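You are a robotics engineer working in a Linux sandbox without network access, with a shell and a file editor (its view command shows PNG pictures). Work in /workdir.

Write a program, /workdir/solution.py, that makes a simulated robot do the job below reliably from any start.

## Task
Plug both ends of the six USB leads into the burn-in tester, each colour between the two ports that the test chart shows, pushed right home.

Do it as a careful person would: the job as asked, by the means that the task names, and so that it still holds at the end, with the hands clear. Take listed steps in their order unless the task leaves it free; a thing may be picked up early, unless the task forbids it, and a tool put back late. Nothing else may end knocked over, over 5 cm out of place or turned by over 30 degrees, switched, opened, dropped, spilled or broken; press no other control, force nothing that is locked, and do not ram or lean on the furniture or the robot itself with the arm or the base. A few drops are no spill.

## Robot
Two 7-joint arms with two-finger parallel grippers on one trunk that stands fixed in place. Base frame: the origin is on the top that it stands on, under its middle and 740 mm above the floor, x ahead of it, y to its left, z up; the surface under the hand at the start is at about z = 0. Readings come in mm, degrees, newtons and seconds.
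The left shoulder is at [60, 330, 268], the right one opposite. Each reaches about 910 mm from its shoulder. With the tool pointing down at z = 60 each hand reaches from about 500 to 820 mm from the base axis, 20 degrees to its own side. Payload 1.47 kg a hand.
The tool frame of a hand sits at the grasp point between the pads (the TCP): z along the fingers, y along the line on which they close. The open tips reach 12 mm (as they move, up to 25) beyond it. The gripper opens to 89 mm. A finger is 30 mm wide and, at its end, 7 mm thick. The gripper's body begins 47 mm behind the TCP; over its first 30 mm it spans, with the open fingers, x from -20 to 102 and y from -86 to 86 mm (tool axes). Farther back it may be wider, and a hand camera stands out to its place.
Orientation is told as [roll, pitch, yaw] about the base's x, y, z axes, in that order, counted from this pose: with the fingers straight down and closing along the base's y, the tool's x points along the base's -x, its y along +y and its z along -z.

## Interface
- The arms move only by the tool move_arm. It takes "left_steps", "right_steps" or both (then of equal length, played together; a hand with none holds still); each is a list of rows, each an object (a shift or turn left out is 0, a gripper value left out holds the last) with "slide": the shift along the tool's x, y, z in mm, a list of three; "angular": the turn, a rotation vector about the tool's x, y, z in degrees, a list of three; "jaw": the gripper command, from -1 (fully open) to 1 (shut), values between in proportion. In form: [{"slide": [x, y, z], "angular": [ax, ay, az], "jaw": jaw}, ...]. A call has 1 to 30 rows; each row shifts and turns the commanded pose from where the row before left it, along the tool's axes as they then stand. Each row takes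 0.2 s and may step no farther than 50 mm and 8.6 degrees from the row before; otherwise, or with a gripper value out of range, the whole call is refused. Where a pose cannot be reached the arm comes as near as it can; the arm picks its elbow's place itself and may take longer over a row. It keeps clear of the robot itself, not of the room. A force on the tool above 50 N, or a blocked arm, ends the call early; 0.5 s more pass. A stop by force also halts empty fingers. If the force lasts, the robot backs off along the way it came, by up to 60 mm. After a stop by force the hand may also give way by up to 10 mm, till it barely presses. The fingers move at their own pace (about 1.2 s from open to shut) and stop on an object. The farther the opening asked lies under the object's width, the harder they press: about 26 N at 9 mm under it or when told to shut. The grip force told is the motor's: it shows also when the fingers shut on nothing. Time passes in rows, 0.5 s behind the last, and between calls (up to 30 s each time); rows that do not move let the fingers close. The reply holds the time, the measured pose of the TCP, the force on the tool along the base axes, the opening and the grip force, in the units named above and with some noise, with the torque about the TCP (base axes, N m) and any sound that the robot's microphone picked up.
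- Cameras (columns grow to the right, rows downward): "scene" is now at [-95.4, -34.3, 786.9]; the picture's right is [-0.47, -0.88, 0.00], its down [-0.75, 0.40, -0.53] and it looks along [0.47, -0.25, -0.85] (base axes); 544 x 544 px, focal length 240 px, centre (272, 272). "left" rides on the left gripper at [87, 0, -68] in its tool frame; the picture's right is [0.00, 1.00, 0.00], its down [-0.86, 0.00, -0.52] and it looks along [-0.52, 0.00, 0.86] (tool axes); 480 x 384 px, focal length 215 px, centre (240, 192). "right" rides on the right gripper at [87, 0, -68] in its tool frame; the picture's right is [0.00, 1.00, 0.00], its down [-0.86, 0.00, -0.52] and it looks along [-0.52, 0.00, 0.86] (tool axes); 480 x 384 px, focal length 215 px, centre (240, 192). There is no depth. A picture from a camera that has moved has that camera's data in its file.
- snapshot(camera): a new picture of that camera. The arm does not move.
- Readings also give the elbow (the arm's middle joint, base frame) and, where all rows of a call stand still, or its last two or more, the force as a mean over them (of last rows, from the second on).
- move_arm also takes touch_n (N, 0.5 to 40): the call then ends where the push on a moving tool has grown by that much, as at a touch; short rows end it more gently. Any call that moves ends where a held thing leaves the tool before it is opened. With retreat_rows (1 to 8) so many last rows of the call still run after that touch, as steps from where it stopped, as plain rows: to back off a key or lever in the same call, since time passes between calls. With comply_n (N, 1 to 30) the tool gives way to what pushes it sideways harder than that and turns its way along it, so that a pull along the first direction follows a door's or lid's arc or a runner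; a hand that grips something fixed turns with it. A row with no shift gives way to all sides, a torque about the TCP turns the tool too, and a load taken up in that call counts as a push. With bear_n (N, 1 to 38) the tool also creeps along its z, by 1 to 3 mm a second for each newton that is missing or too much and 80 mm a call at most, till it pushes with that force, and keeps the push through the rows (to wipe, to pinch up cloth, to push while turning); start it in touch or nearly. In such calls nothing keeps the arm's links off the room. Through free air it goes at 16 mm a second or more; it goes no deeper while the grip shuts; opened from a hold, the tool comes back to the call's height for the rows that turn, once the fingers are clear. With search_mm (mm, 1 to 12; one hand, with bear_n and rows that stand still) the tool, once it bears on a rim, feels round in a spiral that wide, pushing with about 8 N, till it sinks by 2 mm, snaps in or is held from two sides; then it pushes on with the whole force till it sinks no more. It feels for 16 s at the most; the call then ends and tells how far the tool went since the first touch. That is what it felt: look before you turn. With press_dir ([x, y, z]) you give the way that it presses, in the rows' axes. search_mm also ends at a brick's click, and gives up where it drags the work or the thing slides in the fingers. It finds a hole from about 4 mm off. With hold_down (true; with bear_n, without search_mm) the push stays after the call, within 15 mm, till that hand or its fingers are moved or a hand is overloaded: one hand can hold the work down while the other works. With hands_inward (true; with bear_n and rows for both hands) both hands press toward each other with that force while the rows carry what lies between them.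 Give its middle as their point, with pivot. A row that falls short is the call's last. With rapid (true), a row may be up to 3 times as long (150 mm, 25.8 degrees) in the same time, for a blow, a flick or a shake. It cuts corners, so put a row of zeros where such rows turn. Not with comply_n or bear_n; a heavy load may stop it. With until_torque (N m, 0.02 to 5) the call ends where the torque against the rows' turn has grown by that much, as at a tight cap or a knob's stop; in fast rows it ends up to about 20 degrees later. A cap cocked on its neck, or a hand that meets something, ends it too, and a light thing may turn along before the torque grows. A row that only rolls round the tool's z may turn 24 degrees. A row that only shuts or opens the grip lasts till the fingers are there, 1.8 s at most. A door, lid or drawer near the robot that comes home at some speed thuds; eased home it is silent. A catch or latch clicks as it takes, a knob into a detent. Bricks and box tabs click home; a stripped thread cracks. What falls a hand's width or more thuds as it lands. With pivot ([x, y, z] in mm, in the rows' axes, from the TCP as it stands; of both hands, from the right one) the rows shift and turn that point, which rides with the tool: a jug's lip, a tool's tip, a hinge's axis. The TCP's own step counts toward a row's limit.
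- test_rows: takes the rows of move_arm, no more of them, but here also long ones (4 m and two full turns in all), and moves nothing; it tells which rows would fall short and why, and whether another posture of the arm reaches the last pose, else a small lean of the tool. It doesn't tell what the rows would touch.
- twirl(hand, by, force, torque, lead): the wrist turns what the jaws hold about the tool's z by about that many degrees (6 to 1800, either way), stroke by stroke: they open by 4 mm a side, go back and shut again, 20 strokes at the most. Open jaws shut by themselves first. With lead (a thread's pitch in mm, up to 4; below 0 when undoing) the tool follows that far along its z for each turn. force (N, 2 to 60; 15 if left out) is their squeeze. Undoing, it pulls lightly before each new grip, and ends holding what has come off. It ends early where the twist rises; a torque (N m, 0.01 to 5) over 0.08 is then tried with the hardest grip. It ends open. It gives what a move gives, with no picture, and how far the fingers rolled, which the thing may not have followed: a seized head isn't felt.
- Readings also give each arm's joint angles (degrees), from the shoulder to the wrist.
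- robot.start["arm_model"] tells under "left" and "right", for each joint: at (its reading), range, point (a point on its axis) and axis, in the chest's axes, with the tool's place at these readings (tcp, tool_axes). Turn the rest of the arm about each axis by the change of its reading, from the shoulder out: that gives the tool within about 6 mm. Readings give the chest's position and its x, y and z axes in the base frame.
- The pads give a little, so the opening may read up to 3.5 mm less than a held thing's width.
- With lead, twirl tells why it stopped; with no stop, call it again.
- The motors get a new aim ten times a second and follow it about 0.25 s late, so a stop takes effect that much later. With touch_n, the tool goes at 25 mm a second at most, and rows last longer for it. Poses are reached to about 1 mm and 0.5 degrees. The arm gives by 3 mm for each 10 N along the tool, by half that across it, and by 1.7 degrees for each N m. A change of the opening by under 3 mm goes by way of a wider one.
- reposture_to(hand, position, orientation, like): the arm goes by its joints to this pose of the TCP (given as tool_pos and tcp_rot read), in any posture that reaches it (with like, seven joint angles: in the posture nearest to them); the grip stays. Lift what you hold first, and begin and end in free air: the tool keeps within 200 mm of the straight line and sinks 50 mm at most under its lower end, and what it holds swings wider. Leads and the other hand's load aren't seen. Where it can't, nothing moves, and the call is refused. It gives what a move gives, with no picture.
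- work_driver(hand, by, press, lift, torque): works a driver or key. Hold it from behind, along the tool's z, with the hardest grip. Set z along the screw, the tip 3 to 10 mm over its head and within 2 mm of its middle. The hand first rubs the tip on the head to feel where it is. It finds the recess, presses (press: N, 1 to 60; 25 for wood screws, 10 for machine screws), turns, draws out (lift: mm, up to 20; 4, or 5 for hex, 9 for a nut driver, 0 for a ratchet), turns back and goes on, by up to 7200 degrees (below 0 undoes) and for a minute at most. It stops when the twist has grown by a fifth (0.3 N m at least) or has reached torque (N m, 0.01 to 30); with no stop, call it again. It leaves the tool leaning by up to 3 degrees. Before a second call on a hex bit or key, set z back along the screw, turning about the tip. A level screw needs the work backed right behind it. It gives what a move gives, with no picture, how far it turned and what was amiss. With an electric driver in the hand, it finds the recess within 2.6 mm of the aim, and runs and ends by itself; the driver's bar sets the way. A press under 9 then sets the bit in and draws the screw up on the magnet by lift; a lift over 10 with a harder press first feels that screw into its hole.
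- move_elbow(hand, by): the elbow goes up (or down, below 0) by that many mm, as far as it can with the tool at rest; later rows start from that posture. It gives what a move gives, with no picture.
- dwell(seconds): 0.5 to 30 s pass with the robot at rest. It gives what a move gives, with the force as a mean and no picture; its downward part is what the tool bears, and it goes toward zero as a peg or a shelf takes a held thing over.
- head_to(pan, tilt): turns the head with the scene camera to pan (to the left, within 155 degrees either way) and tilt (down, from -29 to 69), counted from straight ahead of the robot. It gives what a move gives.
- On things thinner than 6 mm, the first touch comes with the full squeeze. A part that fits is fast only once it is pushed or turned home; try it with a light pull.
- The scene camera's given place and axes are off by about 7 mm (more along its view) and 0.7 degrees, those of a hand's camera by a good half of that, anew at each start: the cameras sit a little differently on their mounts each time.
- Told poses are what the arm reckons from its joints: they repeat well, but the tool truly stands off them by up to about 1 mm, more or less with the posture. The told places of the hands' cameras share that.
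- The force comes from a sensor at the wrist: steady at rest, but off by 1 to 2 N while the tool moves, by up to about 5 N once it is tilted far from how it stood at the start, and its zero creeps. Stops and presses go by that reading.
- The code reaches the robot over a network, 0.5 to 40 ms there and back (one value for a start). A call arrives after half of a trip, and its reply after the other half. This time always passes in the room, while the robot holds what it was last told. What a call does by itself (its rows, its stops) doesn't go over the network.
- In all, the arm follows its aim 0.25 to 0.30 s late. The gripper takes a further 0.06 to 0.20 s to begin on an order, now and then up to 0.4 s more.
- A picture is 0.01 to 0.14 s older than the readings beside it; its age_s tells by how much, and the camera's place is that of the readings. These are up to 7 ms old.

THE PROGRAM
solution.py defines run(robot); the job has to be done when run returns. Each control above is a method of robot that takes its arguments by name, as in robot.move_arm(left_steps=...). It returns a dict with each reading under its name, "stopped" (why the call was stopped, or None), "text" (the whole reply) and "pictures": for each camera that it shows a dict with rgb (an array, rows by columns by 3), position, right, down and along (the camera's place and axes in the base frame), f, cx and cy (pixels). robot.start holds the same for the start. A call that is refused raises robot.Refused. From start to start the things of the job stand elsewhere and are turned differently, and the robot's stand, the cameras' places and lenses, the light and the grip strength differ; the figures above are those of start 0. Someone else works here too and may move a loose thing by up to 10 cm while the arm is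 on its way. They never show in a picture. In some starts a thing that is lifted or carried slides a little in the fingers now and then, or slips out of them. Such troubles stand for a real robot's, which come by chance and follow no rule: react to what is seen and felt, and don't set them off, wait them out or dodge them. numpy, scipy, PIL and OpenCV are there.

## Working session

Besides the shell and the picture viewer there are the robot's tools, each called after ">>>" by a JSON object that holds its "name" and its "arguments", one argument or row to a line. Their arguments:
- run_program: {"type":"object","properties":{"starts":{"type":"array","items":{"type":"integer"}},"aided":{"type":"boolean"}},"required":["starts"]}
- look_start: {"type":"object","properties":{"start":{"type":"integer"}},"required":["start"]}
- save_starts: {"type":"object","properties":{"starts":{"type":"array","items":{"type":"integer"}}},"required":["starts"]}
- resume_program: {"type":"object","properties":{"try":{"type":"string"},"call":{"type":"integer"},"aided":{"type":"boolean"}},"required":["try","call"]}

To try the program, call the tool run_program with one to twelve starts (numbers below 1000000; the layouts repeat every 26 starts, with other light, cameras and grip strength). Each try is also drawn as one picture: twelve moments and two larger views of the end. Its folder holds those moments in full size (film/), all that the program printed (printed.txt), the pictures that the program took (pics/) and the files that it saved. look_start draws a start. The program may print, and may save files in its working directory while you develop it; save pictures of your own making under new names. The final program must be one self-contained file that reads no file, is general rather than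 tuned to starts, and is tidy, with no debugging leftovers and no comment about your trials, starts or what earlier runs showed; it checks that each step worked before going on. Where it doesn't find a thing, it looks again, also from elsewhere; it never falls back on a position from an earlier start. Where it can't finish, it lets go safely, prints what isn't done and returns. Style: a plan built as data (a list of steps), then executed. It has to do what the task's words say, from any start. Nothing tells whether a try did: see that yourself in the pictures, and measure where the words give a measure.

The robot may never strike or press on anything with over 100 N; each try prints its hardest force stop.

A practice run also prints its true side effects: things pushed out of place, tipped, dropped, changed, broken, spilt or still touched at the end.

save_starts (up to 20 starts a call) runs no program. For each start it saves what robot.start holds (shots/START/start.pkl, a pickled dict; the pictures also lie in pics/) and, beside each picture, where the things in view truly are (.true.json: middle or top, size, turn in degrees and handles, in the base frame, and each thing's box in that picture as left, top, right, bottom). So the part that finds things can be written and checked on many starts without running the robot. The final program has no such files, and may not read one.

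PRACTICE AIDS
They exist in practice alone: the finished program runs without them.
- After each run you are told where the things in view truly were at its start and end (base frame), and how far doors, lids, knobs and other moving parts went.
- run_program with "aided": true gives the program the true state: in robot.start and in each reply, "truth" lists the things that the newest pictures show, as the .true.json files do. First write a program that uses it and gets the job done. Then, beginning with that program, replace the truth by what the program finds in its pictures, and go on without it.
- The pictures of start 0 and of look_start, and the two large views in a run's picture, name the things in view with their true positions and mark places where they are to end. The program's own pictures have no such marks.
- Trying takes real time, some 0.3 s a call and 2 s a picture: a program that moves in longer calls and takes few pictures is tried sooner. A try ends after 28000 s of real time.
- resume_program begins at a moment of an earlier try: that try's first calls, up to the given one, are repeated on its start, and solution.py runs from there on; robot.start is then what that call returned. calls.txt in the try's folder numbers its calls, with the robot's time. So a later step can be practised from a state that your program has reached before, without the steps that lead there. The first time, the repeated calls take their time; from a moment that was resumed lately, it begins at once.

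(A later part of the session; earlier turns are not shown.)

>>> {"name": "run_program", "arguments": {
  "starts": [400,1014,1015,1016,1017,1019,1021,1023,1024,1025,1026,1028],
  "aided": true
}}

```text
start 400: the program ran to its end; ended at 117 s after 74 calls; force stops 0; side effects: none; picture: runs/052_start400/film.png
truly, at the start (base frame, mm): red usb lead middle [326.0, -16.0, 2.0]; red wide plug middle [468.0, -19.0, 4.0], turned -88.0 degrees; red slim plug middle [189.0, 4.0, 4.0], turned -101.0 degrees; yellow usb lead middle [300.0, -389.0, 2.0]; yellow wide plug middle [442.0, -397.0, 4.0], turned -94.0 degrees; green usb lead middle [350.0, 65.0, 2.0]; green wide plug middle [492.0, 79.0, 4.0], turned -84.0 degrees; green slim plug middle [211.0, 51.0, 4.0], turned -84.0 degrees; blue usb lead middle [382.0, -434.0, 2.0]; blue wide plug middle [525.0, -435.0, 4.0], turned -90.0 degrees; blue slim plug middle [243.0, -433.0, 4.0], turned -90.0 degrees; white usb lead middle [393.0, -6.0, 3.0]; white wide plug middle [535.0, 1.0, 4.0], turned -90.0 degrees; white slim plug middle [258.0, -35.0, 4.0], turned -71.0 degrees; black usb lead middle [443.0, -379.0, 2.0]; black wide plug middle [584.0, -394.0, 4.0], turned -96.0 degrees
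truly, at the end (base frame, mm): red usb lead middle [326.0, -16.0, 2.0]; red wide plug middle [468.0, -19.0, 4.0], turned -88.0 degrees; red slim plug middle [189.0, 4.0, 4.0], turned -101.0 degrees; yellow usb lead middle [300.0, -389.0, 2.0]; yellow wide plug middle [442.0, -397.0, 4.0], turned -94.0 degrees; yellow slim plug middle [161.0, -380.0, 4.0], turned -94.0 degrees; green usb lead middle [350.0, 65.0, 2.0]; green wide plug middle [492.0, 79.0, 4.0], turned -84.0 degrees; green slim plug middle [211.0, 51.0, 4.0], turned -84.0 degrees; blue usb lead middle [382.0, -434.0, 2.0]; blue wide plug middle [525.0, -435.0, 4.0], turned -90.0 degrees; blue slim plug middle [243.0, -433.0, 4.0], turned -90.0 degrees; white usb lead middle [393.0, -6.0, 3.0]; white wide plug middle [535.0, 1.0, 4.0], turned -90.0 degrees; white slim plug middle [258.0, -35.0, 4.0], turned -71.0 degrees; black usb lead middle [443.0, -379.0, 2.0]

start 1014: the program ran to its end; ended at 101 s after 63 calls; force stops 0; side effects: none; picture: runs/052_start1014/film.png
truly, at the start (base frame, mm): red usb lead middle [333.0, -276.0, 2.0]; red wide plug middle [476.0, -279.0, 4.0], turned -91.0 degrees; red slim plug middle [194.0, -273.0, 4.0], turned -91.0 degrees; yellow usb lead middle [441.0, -594.0, 2.0]; yellow wide plug middle [578.0, -554.0, 4.0], turned -74.0 degrees; yellow slim plug middle [307.0, -633.0, 4.0], turned -74.0 degrees; green usb lead middle [303.0, -37.0, 2.0]; green wide plug middle [431.0, -99.0, 4.0], turned -116.0 degrees; green slim plug middle [177.0, 23.0, 4.0], turned -116.0 degrees; blue usb lead middle [310.0, -527.0, 2.0]; blue wide plug middle [443.0, -478.0, 4.0], turned -70.0 degrees; white usb lead middle [319.0, -139.0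, 2.0]; white wide plug middle [460.0, -161.0, 4.0], turned -99.0 degrees; white slim plug middle [182.0, -117.0, 4.0], turned -99.0 degrees; black wide plug middle [443.0, -339.0, 5.0], turned -71.0 degrees; small round bulb middle [515.0, -1.0, 44.0], turned -90.0 degrees
truly, at the end (base frame, mm): red usb lead middle [333.0, -276.0, 2.0]; red wide plug middle [476.0, -279.0, 4.0], turned -91.0 degrees; red slim plug middle [194.0, -273.0, 4.0], turned -91.0 degrees; yellow usb lead middle [441.0, -594.0, 2.0]; yellow wide plug middle [578.0, -554.0, 4.0], turned -74.0 degrees; green usb lead middle [303.0, -37.0, 2.0]; green wide plug middle [431.0, -99.0, 4.0], turned -116.0 degrees; green slim plug middle [177.0, 23.0, 4.0], turned -116.0 degrees; blue usb lead middle [310.0, -527.0, 2.0]; blue wide plug middle [443.0, -478.0, 4.0], turned -70.0 degrees; white usb lead middle [319.0, -139.0, 2.0]; white wide plug middle [460.0, -161.0, 4.0], turned -99.0 degrees; white slim plug middle [182.0, -117.0, 4.0], turned -99.0 degrees; black usb lead middle [309.0, -385.0, 2.0]; black wide plug middle [443.0, -339.0, 5.0], turned -71.0 degrees; black slim plug middle [177.0, -431.0, 4.0], turned -71.0 degrees

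start 1015: the program ran to its end; ended at 84 s after 54 calls; force stops 0; side effects: none; picture: runs/052_start1015/film.png
truly, at the start (base frame, mm): red usb lead middle [319.0, -153.0, 2.0]; red wide plug middle [460.0, -132.0, 4.0], turned -81.0 degrees; red slim plug middle [182.0, -174.0, 4.0], turned -81.0 degrees; yellow usb lead middle [454.0, -509.0, 2.0]; yellow wide plug middle [594.0, -532.0, 4.0], turned -100.0 degrees; yellow slim plug middle [315.0, -492.0, 4.0], turned -94.0 degrees; green usb lead middle [286.0, -76.0, 2.0]; green wide plug middle [424.0, -41.0, 4.0], turned -76.0 degrees; green slim plug middle [151.0, -109.0, 4.0], turned -76.0 degrees; blue usb lead middle [445.0, -587.0, 2.0]; blue wide plug middle [587.0, -574.0, 4.0], turned -84.0 degrees; blue slim plug middle [306.0, -601.0, 4.0], turned -84.0 degrees; white usb lead middle [396.0, -109.0, 2.0]; white wide plug middle [539.0, -106.0, 4.0], turned -89.0 degrees; white slim plug middle [257.0, -112.0, 4.0], turned -89.0 degrees; black usb lead middle [376.0, -458.0, 2.0]
truly, at the end (base frame, mm): red usb lead middle [319.0, -153.0, 2.0]; red wide plug middle [460.0, -132.0, 4.0], turned -81.0 degrees; red slim plug middle [182.0, -174.0, 4.0], turned -81.0 degrees; yellow usb lead middle [454.0, -509.0, 2.0]; yellow slim plug middle [315.0, -492.0, 4.0], turned -94.0 degrees; green usb lead middle [286.0, -76.0, 2.0]; green wide plug middle [424.0, -41.0, 4.0], turned -76.0 degrees; green slim plug middle [151.0, -109.0, 4.0], turned -76.0 degrees; white usb lead middle [396.0, -109.0, 2.0]; white wide plug middle [539.0, -106.0, 4.0], turned -89.0 degrees; white slim plug middle [257.0, -112.0, 4.0], turned -89.0 degrees; black usb lead middle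 [376.0, -458.0, 2.0]; black slim plug middle [242.0, -497.0, 4.0], turned -72.0 degrees; burn-in tester middle [352.0, -297.0, 25.0], turned -58.0 degrees; guide rod middle [425.0, 505.0, 103.0], turned -90.0 degrees

start 1016: the program ran to its end; ended at 99 s after 60 calls; force stops 0; side effects: none; picture: runs/052_start1016/film.png
truly, at the start (base frame, mm): red usb lead middle [384.0, -17.0, 2.0]; red wide plug middle [526.0, -16.0, 4.0], turned -89.0 degrees; red slim plug middle [244.0, -18.0, 4.0], turned -89.0 degrees; yellow usb lead middle [302.0, -399.0, 2.0]; yellow wide plug middle [441.0, -421.0, 4.0], turned -95.0 degrees; green usb lead middle [389.0, 91.0, 2.0]; green wide plug middle [531.0, 98.0, 4.0], turned -87.0 degrees; green slim plug middle [250.0, 83.0, 4.0], turned -87.0 degrees; blue usb lead middle [377.0, -440.0, 2.0]; blue wide plug middle [519.0, -437.0, 4.0], turned -89.0 degrees; blue slim plug middle [237.0, -442.0, 4.0], turned -89.0 degrees; white usb lead middle [285.0, -40.0, 4.0]; white wide plug middle [406.0, 31.0, 4.0], turned -55.0 degrees; white slim plug middle [152.0, -79.0, 4.0], turned -82.0 degrees; black usb lead middle [358.0, -391.0, 4.0]; black wide plug middle [499.0, -374.0, 4.0], turned -84.0 degrees
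truly, at the end (base frame, mm): red usb lead middle [384.0, -17.0, 2.0]; red wide plug middle [526.0, -16.0, 4.0], turned -89.0 degrees; red slim plug middle [244.0, -18.0, 4.0], turned -89.0 degrees; yellow usb lead middle [302.0, -399.0, 2.0]; yellow slim plug middle [166.0, -366.0, 4.0], turned -101.0 degrees; green usb lead middle [389.0, 91.0, 2.0]; green wide plug middle [531.0, 98.0, 4.0], turned -87.0 degrees; green slim plug middle [250.0, 83.0, 4.0], turned -87.0 degrees; blue slim plug middle [237.0, -442.0, 4.0], turned -89.0 degrees; white usb lead middle [285.0, -40.0, 4.0]; white wide plug middle [406.0, 31.0, 4.0], turned -55.0 degrees; white slim plug middle [152.0, -79.0, 4.0], turned -82.0 degrees; black usb lead middle [358.0, -391.0, 4.0]; black wide plug middle [499.0, -374.0, 4.0], turned -84.0 degrees; black slim plug middle [219.0, -404.0, 4.0], turned -88.0 degrees; burn-in tester middle [414.0, -199.0, 25.0], turned -105.0 degrees

start 1017: the program ran to its end; ended at 98 s after 60 calls; force stops 0; side effects: none; picture: runs/052_start1017/film.png
truly, at the start (base frame, mm): red usb lead middle [374.0, -229.0, 2.0]; red wide plug middle [510.0, -271.0, 5.0], turned -105.0 degrees; red slim plug middle [241.0, -194.0, 4.0], turned -98.0 degrees; yellow usb lead middle [330.0, -510.0, 2.0]; yellow wide plug middle [458.0, -574.0, 4.0], turned -117.0 degrees; yellow slim plug middle [206.0, -447.0, 4.0], turned -117.0 degrees; green usb lead middle [263.0, -88.0, 2.0]; green wide plug middle [405.0, -100.0, 4.0], turned -95.0 degrees; green slim plug middle [124.0, -76.0, 4.0], turned -95.0 degrees; blue usb lead middle [511.0, -612.0, 2.0]; blue wide plug middle [653.0, -605.0, 4.0], turned -87.0 degrees; blue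 slim plug middle [372.0, -620.0, 4.0], turned -87.0 degrees; white usb lead middle [301.0, -225.0, 4.0]; white wide plug middle [443.0, -215.0, 4.0], turned -85.0 degrees; black usb lead middle [388.0, -490.0, 3.0]; black wide plug middle [530.0, -481.0, 4.0], turned -87.0 degrees
truly, at the end (base frame, mm): red usb lead middle [374.0, -229.0, 2.0]; red wide plug middle [510.0, -271.0, 5.0], turned -105.0 degrees; red slim plug middle [241.0, -194.0, 4.0], turned -98.0 degrees; yellow usb lead middle [330.0, -510.0, 2.0]; yellow slim plug middle [206.0, -447.0, 4.0], turned -117.0 degrees; green usb lead middle [263.0, -88.0, 2.0]; green wide plug middle [405.0, -100.0, 4.0], turned -95.0 degrees; green slim plug middle [124.0, -76.0, 4.0], turned -95.0 degrees; white usb lead middle [301.0, -225.0, 4.0]; white wide plug middle [443.0, -215.0, 4.0], turned -85.0 degrees; white slim plug middle [162.0, -231.0, 4.0], turned -88.0 degrees; black usb lead middle [388.0, -490.0, 3.0]; black wide plug middle [530.0, -481.0, 4.0], turned -87.0 degrees; black slim plug middle [249.0, -498.0, 4.0], turned -88.0 degrees; burn-in tester middle [402.0, -368.0, 26.0], turned -91.0 degrees; press iron middle [500.0, 483.0, 138.0], turned -90.0 degrees

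start 1019: the program ran to its end; ended at 96 s after 60 calls; force stops 0; side effects: none; picture: runs/052_start1019/film.png
truly, at the start (base frame, mm): red usb lead middle [388.0, -238.0, 2.0]; red wide plug middle [527.0, -266.0, 4.0], turned -101.0 degrees; red slim plug middle [251.0, -210.0, 4.0], turned -102.0 degrees; yellow usb lead middle [273.0, -535.0, 2.0]; yellow wide plug middle [413.0, -543.0, 4.0], turned -85.0 degrees; yellow slim plug middle [135.0, -516.0, 4.0], turned -94.0 degrees; green usb lead middle [297.0, -108.0, 2.0]; green wide plug middle [439.0, -102.0, 4.0], turned -88.0 degrees; blue usb lead middle [398.0, -608.0, 2.0]; blue wide plug middle [540.0, -604.0, 4.0], turned -88.0 degrees; blue slim plug middle [258.0, -612.0, 4.0], turned -88.0 degrees; white usb lead middle [286.0, -173.0, 2.0]; white wide plug middle [425.0, -139.0, 4.0], turned -76.0 degrees; black usb lead middle [359.0, -521.0, 3.0]; black wide plug middle [499.0, -497.0, 4.0], turned -81.0 degrees; black slim plug middle [222.0, -544.0, 4.0], turned -82.0 degrees
truly, at the end (base frame, mm): red usb lead middle [388.0, -238.0, 2.0]; red wide plug middle [527.0, -266.0, 4.0], turned -101.0 degrees; red slim plug middle [251.0, -210.0, 4.0], turned -102.0 degrees; yellow usb lead middle [273.0, -535.0, 2.0]; yellow slim plug middle [135.0, -516.0, 4.0], turned -94.0 degrees; green usb lead middle [297.0, -108.0, 2.0]; green wide plug middle [439.0, -102.0, 4.0], turned -88.0 degrees; green slim plug middle [158.0, -114.0, 4.0], turned -88.0 degrees; blue slim plug middle [258.0, -612.0, 4.0], turned -88.0 degrees; white usb lead middle [286.0, -173.0, 2.0]; white wide plug middle [425.0, -139.0, 4.0], turned -76.0 degrees; white slim plug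 middle [151.0, -206.0, 4.0], turned -76.0 degrees; black usb lead middle [359.0, -521.0, 3.0]; black slim plug middle [222.0, -544.0, 4.0], turned -82.0 degrees; burn-in tester middle [397.0, -334.0, 26.0], turned -74.0 degrees; press iron middle [500.0, 483.0, 138.0], turned -90.0 degrees

start 1021: the program ran to its end; ended at 114 s after 71 calls; force stops 0; side effects: none; picture: runs/052_start1021/film.png
truly, at the start (base frame, mm): red usb lead middle [326.0, -18.0, 2.0]; red wide plug middle [467.0, -5.0, 4.0], turned -88.0 degrees; red slim plug middle [186.0, -27.0, 4.0], turned -88.0 degrees; yellow usb lead middle [337.0, -379.0, 4.0]; yellow wide plug middle [476.0, -407.0, 4.0], turned -100.0 degrees; yellow slim plug middle [200.0, -364.0, 4.0], turned -90.0 degrees; green usb lead middle [256.0, 25.0, 2.0]; green wide plug middle [392.0, 65.0, 4.0], turned -73.0 degrees; green slim plug middle [122.0, -16.0, 4.0], turned -73.0 degrees; blue usb lead middle [449.0, -468.0, 2.0]; blue wide plug middle [591.0, -463.0, 4.0], turned -88.0 degrees; blue slim plug middle [310.0, -472.0, 4.0], turned -88.0 degrees; white usb lead middle [369.0, -24.0, 3.0]; white wide plug middle [506.0, -57.0, 4.0], turned -97.0 degrees; white slim plug middle [237.0, 19.0, 6.0], turned -109.0 degrees; black usb lead middle [391.0, -381.0, 2.0]
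truly, at the end (base frame, mm): red usb lead middle [326.0, -18.0, 2.0]; red wide plug middle [467.0, -5.0, 4.0], turned -88.0 degrees; red slim plug middle [186.0, -27.0, 4.0], turned -88.0 degrees; yellow usb lead middle [337.0, -379.0, 4.0]; yellow wide plug middle [476.0, -407.0, 4.0], turned -100.0 degrees; yellow slim plug middle [200.0, -364.0, 4.0], turned -90.0 degrees; green usb lead middle [256.0, 25.0, 2.0]; green wide plug middle [392.0, 65.0, 4.0], turned -73.0 degrees; green slim plug middle [122.0, -16.0, 4.0], turned -73.0 degrees; blue usb lead middle [449.0, -468.0, 2.0]; blue slim plug middle [310.0, -472.0, 4.0], turned -88.0 degrees; white usb lead middle [369.0, -24.0, 3.0]; white wide plug middle [506.0, -57.0, 4.0], turned -97.0 degrees; white slim plug middle [237.0, 19.0, 6.0], turned -109.0 degrees; black usb lead middle [391.0, -381.0, 2.0]; black wide plug middle [529.0, -346.0, 4.0], turned -79.0 degrees

start 1023: the program ran to its end; ended at 166 s after 88 calls; force stops 0; side effects: none; picture: runs/052_start1023/film.png
truly, at the start (base frame, mm): red usb lead middle [302.0, -106.0, 2.0]; red wide plug middle [442.0, -80.0, 4.0], turned -80.0 degrees; yellow usb lead middle [279.0, -405.0, 4.0]; yellow wide plug middle [408.0, -346.0, 4.0], turned -69.0 degrees; green usb lead middle [294.0, 66.0, 2.0]; green wide plug middle [431.0, 104.0, 4.0], turned -75.0 degrees; blue usb lead middle [311.0, -402.0, 2.0]; blue wide plug middle [451.0, -424.0, 4.0], turned -93.0 degrees; blue slim plug middle [175.0, -373.0, 4.0], turned -99.0 degrees; white usb lead middle [463.0, 17.0, 2.0]; white wide plug middle [604.0, 37.0, 4.0], turned -82.0 degrees; white slim plug middle [325.0, -3.0, 4.0], turned -82.0 degrees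; black usb lead middle [307.0, -289.0, 2.0]; black wide plug middle [444.0, -247.0, 4.0], turned -73.0 degrees; black slim plug middle [174.0, -329.0, 4.0], turned -74.0 degrees; burn-in tester middle [284.0, -163.0, 26.0], turned -93.0 degrees
truly, at the end (base frame, mm): red usb lead middle [302.0, -106.0, 2.0]; red wide plug middle [442.0, -80.0, 4.0], turned -80.0 degrees; yellow wide plug middle [408.0, -346.0, 4.0], turned -69.0 degrees; green usb lead middle [294.0, 66.0, 2.0]; green wide plug middle [431.0, 104.0, 4.0], turned -75.0 degrees; blue slim plug middle [175.0, -373.0, 4.0], turned -99.0 degrees; white usb lead middle [463.0, 17.0, 2.0]; white wide plug middle [604.0, 37.0, 4.0], turned -82.0 degrees; white slim plug middle [325.0, -3.0, 4.0], turned -82.0 degrees; black usb lead middle [307.0, -289.0, 2.0]; black wide plug middle [444.0, -247.0, 4.0], turned -73.0 degrees; black slim plug middle [174.0, -329.0, 4.0], turned -74.0 degrees; burn-in tester middle [284.0, -163.0, 26.0], turned -93.0 degrees; yoke thumb nut middle [230.0, 199.0, 8.0], turned -90.0 degrees

start 1024: the program ran to its end; ended at 116 s after 74 calls; force stops 0; side effects: none; picture: runs/052_start1024/film.png
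truly, at the start (base frame, mm): red usb lead middle [326.0, -16.0, 2.0]; red wide plug middle [468.0, -19.0, 4.0], turned -88.0 degrees; red slim plug middle [189.0, 4.0, 4.0], turned -101.0 degrees; yellow usb lead middle [300.0, -389.0, 2.0]; yellow wide plug middle [442.0, -397.0, 4.0], turned -94.0 degrees; green usb lead middle [350.0, 65.0, 2.0]; green wide plug middle [492.0, 79.0, 4.0], turned -84.0 degrees; green slim plug middle [211.0, 51.0, 4.0], turned -84.0 degrees; blue usb lead middle [382.0, -434.0, 2.0]; blue wide plug middle [525.0, -435.0, 4.0], turned -90.0 degrees; blue slim plug middle [243.0, -433.0, 4.0], turned -90.0 degrees; white usb lead middle [393.0, -6.0, 3.0]; white wide plug middle [535.0, 1.0, 4.0], turned -90.0 degrees; white slim plug middle [258.0, -35.0, 4.0], turned -71.0 degrees; black usb lead middle [443.0, -379.0, 2.0]; black wide plug middle [584.0, -394.0, 4.0], turned -96.0 degrees
truly, at the end (base frame, mm): red usb lead middle [326.0, -16.0, 2.0]; red wide plug middle [468.0, -19.0, 4.0], turned -88.0 degrees; red slim plug middle [189.0, 4.0, 4.0], turned -101.0 degrees; yellow usb lead middle [300.0, -389.0, 2.0]; yellow slim plug middle [161.0, -380.0, 4.0], turned -94.0 degrees; green usb lead middle [350.0, 65.0, 2.0]; green wide plug middle [492.0, 79.0, 4.0], turned -84.0 degrees; green slim plug middle [211.0, 51.0, 4.0], turned -84.0 degrees; blue usb lead middle [382.0, -434.0, 2.0]; blue slim plug middle [243.0, -433.0, 4.0], turned -90.0 degrees; white usb lead middle [393.0, -6.0, 3.0]; white wide plug middle [535.0, 1.0, 4.0], turned -90.0 degrees; white slim plug middle [258.0, -35.0, 4.0], turned -71.0 degrees; black usb lead middle [443.0, -379.0, 2.0]; black wide plug middle [584.0, -394.0,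 4.0], turned -96.0 degrees; black slim plug middle [304.0, -365.0, 4.0], turned -96.0 degrees

start 1025: the program ran to its end; ended at 95 s after 60 calls; force stops 0; side effects: none; picture: runs/052_start1025/film.png
truly, at the start (base frame, mm): red usb lead middle [384.0, -83.0, 2.0]; red wide plug middle [527.0, -83.0, 4.0], turned -90.0 degrees; yellow usb lead middle [437.0, -478.0, 2.0]; yellow wide plug middle [580.0, -478.0, 4.0], turned -90.0 degrees; yellow slim plug middle [298.0, -478.0, 4.0], turned -90.0 degrees; green usb lead middle [399.0, 33.0, 2.0]; green wide plug middle [541.0, 34.0, 4.0], turned -90.0 degrees; blue usb lead middle [342.0, -505.0, 2.0]; blue wide plug middle [485.0, -509.0, 4.0], turned -92.0 degrees; white usb lead middle [263.0, -113.0, 4.0]; white wide plug middle [359.0, -18.0, 4.0], turned -30.0 degrees; black usb lead middle [389.0, -421.0, 2.0]; black wide plug middle [531.0, -405.0, 4.0], turned -84.0 degrees; black slim plug middle [251.0, -437.0, 4.0], turned -84.0 degrees; small round bulb middle [515.0, 99.0, 44.0], turned -90.0 degrees; plug-in lamp holder middle [445.0, 99.0, 39.0], turned -90.0 degrees
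truly, at the end (base frame, mm): red usb lead middle [384.0, -83.0, 2.0]; red wide plug middle [527.0, -83.0, 4.0], turned -90.0 degrees; yellow usb lead middle [437.0, -478.0, 2.0]; yellow slim plug middle [298.0, -478.0, 4.0], turned -90.0 degrees; green usb lead middle [399.0, 33.0, 2.0]; green wide plug middle [541.0, 34.0, 4.0], turned -90.0 degrees; blue usb lead middle [342.0, -505.0, 2.0]; blue slim plug middle [203.0, -501.0, 4.0], turned -92.0 degrees; white usb lead middle [263.0, -113.0, 4.0]; white wide plug middle [359.0, -18.0, 4.0], turned -30.0 degrees; black usb lead middle [389.0, -421.0, 2.0]; black wide plug middle [531.0, -405.0, 4.0], turned -84.0 degrees; black slim plug middle [251.0, -437.0, 4.0], turned -84.0 degrees; burn-in tester middle [401.0, -240.0, 25.0], turned -113.0 degrees; guide rod middle [425.0, 555.0, 103.0], turned -90.0 degrees

start 1026: the program ran to its end; ended at 117 s after 72 calls; force stops 0; side effects: none; picture: runs/052_start1026/film.png
truly, at the start (base frame, mm): red usb lead middle [323.0, -60.0, 2.0]; red wide plug middle [464.0, -39.0, 4.0], turned -83.0 degrees; red slim plug middle [188.0, -93.0, 4.0], turned -73.0 degrees; yellow usb lead middle [322.0, -387.0, 3.0]; yellow wide plug middle [455.0, -424.0, 4.0], turned -92.0 degrees; yellow slim plug middle [197.0, -329.0, 4.0], turned -110.0 degrees; green usb lead middle [354.0, 72.0, 2.0]; green wide plug middle [496.0, 71.0, 4.0], turned -90.0 degrees; green slim plug middle [215.0, 73.0, 4.0], turned -90.0 degrees; blue usb lead middle [322.0, -367.0, 2.0]; blue wide plug middle [464.0, -381.0, 4.0], turned -102.0 degrees; white usb lead middle [387.0, 5.0, 2.0]; white wide plug middle [529.0, -6.0, 4.0], turned -94.0 degrees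; white slim plug middle [248.0, 15.0, 4.0], turned -94.0 degrees; black usb lead middle [384.0, -346.0, 4.0]; black wide plug middle [522.0, -312.0, 4.0], turned -74.0 degrees
truly, at the end (base frame, mm): red usb lead middle [323.0, -60.0, 2.0]; red wide plug middle [464.0, -39.0, 4.0], turned -83.0 degrees; red slim plug middle [188.0, -93.0, 4.0], turned -73.0 degrees; yellow usb lead middle [322.0, -387.0, 3.0]; yellow wide plug middle [455.0, -424.0, 4.0], turned -92.0 degrees; yellow slim plug middle [197.0, -329.0, 4.0], turned -110.0 degrees; green usb lead middle [354.0, 72.0, 2.0]; green wide plug middle [496.0, 71.0, 4.0], turned -90.0 degrees; green slim plug middle [215.0, 73.0, 4.0], turned -90.0 degrees; blue usb lead middle [322.0, -367.0, 2.0]; blue wide plug middle [464.0, -381.0, 4.0], turned -102.0 degrees; blue slim plug middle [184.0, -370.0, 4.0], turned -84.0 degrees; white usb lead middle [387.0, 5.0, 2.0]; white wide plug middle [529.0, -6.0, 4.0], turned -94.0 degrees; white slim plug middle [248.0, 15.0, 4.0], turned -94.0 degrees; black usb lead middle [384.0, -346.0, 4.0]

start 1028: the program ran to its end; ended at 128 s after 83 calls; force stops 0; side effects: none; picture: runs/052_start1028/film.png
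truly, at the start (base frame, mm): red usb lead middle [335.0, -251.0, 2.0]; red wide plug middle [477.0, -255.0, 5.0], turned -91.0 degrees; red slim plug middle [195.0, -247.0, 4.0], turned -92.0 degrees; yellow usb lead middle [339.0, -544.0, 2.0]; yellow wide plug middle [482.0, -543.0, 4.0], turned -90.0 degrees; green usb lead middle [396.0, -72.0, 2.0]; green wide plug middle [539.0, -73.0, 4.0], turned -91.0 degrees; green slim plug middle [257.0, -70.0, 4.0], turned -91.0 degrees; blue wide plug middle [369.0, -613.0, 4.0], turned -86.0 degrees; white usb lead middle [396.0, -121.0, 2.0]; white wide plug middle [539.0, -116.0, 4.0], turned -88.0 degrees; white slim plug middle [257.0, -126.0, 4.0], turned -88.0 degrees; black usb lead middle [333.0, -411.0, 2.0]; black wide plug middle [471.0, -447.0, 4.0], turned -105.0 degrees; black slim plug middle [198.0, -376.0, 4.0], turned -105.0 degrees; test chart middle [618.0, -366.0, 133.0], turned -90.0 degrees
truly, at the end (base frame, mm): red usb lead middle [335.0, -251.0, 2.0]; red wide plug middle [477.0, -255.0, 5.0], turned -91.0 degrees; red slim plug middle [195.0, -247.0, 4.0], turned -92.0 degrees; yellow wide plug middle [482.0, -543.0, 4.0], turned -90.0 degrees; green usb lead middle [396.0, -72.0, 2.0]; green wide plug middle [539.0, -73.0, 4.0], turned -91.0 degrees; green slim plug middle [257.0, -70.0, 4.0], turned -91.0 degrees; blue usb lead middle [227.0, -623.0, 2.0]; white usb lead middle [396.0, -121.0, 2.0]; white wide plug middle [539.0, -116.0, 4.0], turned -88.0 degrees; white slim plug middle [257.0, -126.0, 4.0], turned -88.0 degrees; black usb lead middle [333.0, -411.0, 2.0]; black wide plug middle [471.0, -447.0, 4.0], turned -105.0 degrees; black slim plug middle [198.0, -376.0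, 4.0], turned -105.0 degrees; burn-in tester middle [351.0, -330.0, 26.0], turned -100.0 degrees; yoke thumb nut middle [230.0, -1.0, 8.0], turned -90.0 degrees
```

```bash
cd /workdir && cat final.sh && ls && ls runs | tail -20 && wc -l src/*
```

```text
#!/bin/bash
# writes the tidy solution.py
cd /workdir; cat src/p*.py | grep -v -e '^ *NOTE(' -e 'TAG\[0\]' -e 'Spy(robot)' -e 'first = self.depth()' | sed -e 's/"\[:130\], robot.n)/")/' > solution.py
python - <<'P'
import ast,re,builtins
s=open('/workdir/solution.py').read(); t=ast.parse(s)
names=[n.name for n in ast.walk(t) if isinstance(n,(ast.FunctionDef,ast.ClassDef))]+[x.id for n in t.body if isinstance(n,ast.Assign) for g in n.targets for x in ast.walk(g) if isinstance(x,ast.Name)]+[a.asname or a.name for n in t.body if isinstance(n,(ast.Import,ast.ImportFrom)) for a in n.names]
used={n.id for n in ast.walk(t) if isinstance(n,ast.Name) and isinstance(n.ctx,ast.Load)}|{n.attr for n in ast.walk(t) if isinstance(n,ast.Attribute) and isinstance(n.ctx,ast.Load)}
names+=[n.attr for n in ast.walk(t) if isinstance(n,ast.Attribute) and isinstance(n.ctx,ast.Store)]
print('unused',sorted({n for n in names if n not in used and not n.startswith('__')}))
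for f in ast.walk(t):
    if isinstance(f,ast.FunctionDef):
        st={n.id for n in ast.walk(f) if isinstance(n,ast.Name) and isinstance(n.ctx,ast.Store)}|{a.arg for a in f.args.args}
        ld={n.id for n in ast.walk(f) if isinstance(n,ast.Name) and isinstance(n.ctx,ast.Load)}
        if st-ld-{'_','self'}: print('unused in',f.name,st-ld-{'_','self'})
bound={n.id for n in ast.walk(t) if isinstance(n,ast.Name) and isinstance(n.ctx,ast.Store)}|{n.arg for n in ast.walk(t) if isinstance(n,ast.arg)}|set(names)|set(dir(builtins))|{n.name for n in ast.walk(t) if isinstance(n,ast.ExceptHandler)}
print('undefined',{n.id for n in ast.walk(t) if isinstance(n,ast.Name)}-bound,'lines',s.count('\n'),'longest',max(map(len,s.splitlines())))
P
an.py
build.sh
crop.py
dev.py
e1.py
ed.py
ends.py
ends2.py
exp.py
exp_carry.py
exp_cycle.py
exp_peck.py
exp_push.py
exp_search.py
exp_survey.py
final.sh
harness.py
kin.py
layouts.py
lib.py
logs.py
mkstate.py
mock.py
mont.py
pics
runs
shots
show.py
solution.py
src
st.sh
start0
state.py
surveys.py
t1.py
t_400.py
t_all.py
t_bias.py
t_c.py
t_cal.py
t_carry.py
t_col.py
t_col2.py
t_crop.py
t_crop2.py
t_d.py
t_dims.py
t_feas.py
t_g.py
t_g0.py
t_gap.py
t_gap2.py
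t_h.py
t_hang.py
t_hang2.py
t_held.py
t_home.py
t_ins.py
t_kink.py
t_lab.py
t_leads.py
t_like.py
t_map.py
t_mock.py
t_moved.py
t_pl.py
t_plug.py
t_pm.py
t_ref.py
t_ride.py
t_room.py
t_rt.py
t_s.py
t_sg.py
t_sl.py
t_sr.py
t_stat.py
t_tester.py
t_track.py
tmp
trc.py
truth.py
tt.sh
why.py
051_start400
051_start402
051_start403
051_start406
051_start410
051_start411
051_start414
051_start415
052_start1014
052_start1015
052_start1016
052_start1017
052_start1019
052_start1021
052_start1023
052_start1024
052_start1025
052_start1026
052_start1028
052_start400
   201 src/p1_base.py
   251 src/p2_kin.py
   429 src/p3_arm.py
   146 src/p4_tester.py
    63 src/p5_room.py
   209 src/p6a_leads.py
   157 src/p6b_plugs.py
   216 src/p7_survey.py
   177 src/p8a_tester.py
   104 src/p8b_drag.py
   470 src/p8c_plugging.py
   153 src/p9_plan.py
  2576 total
```

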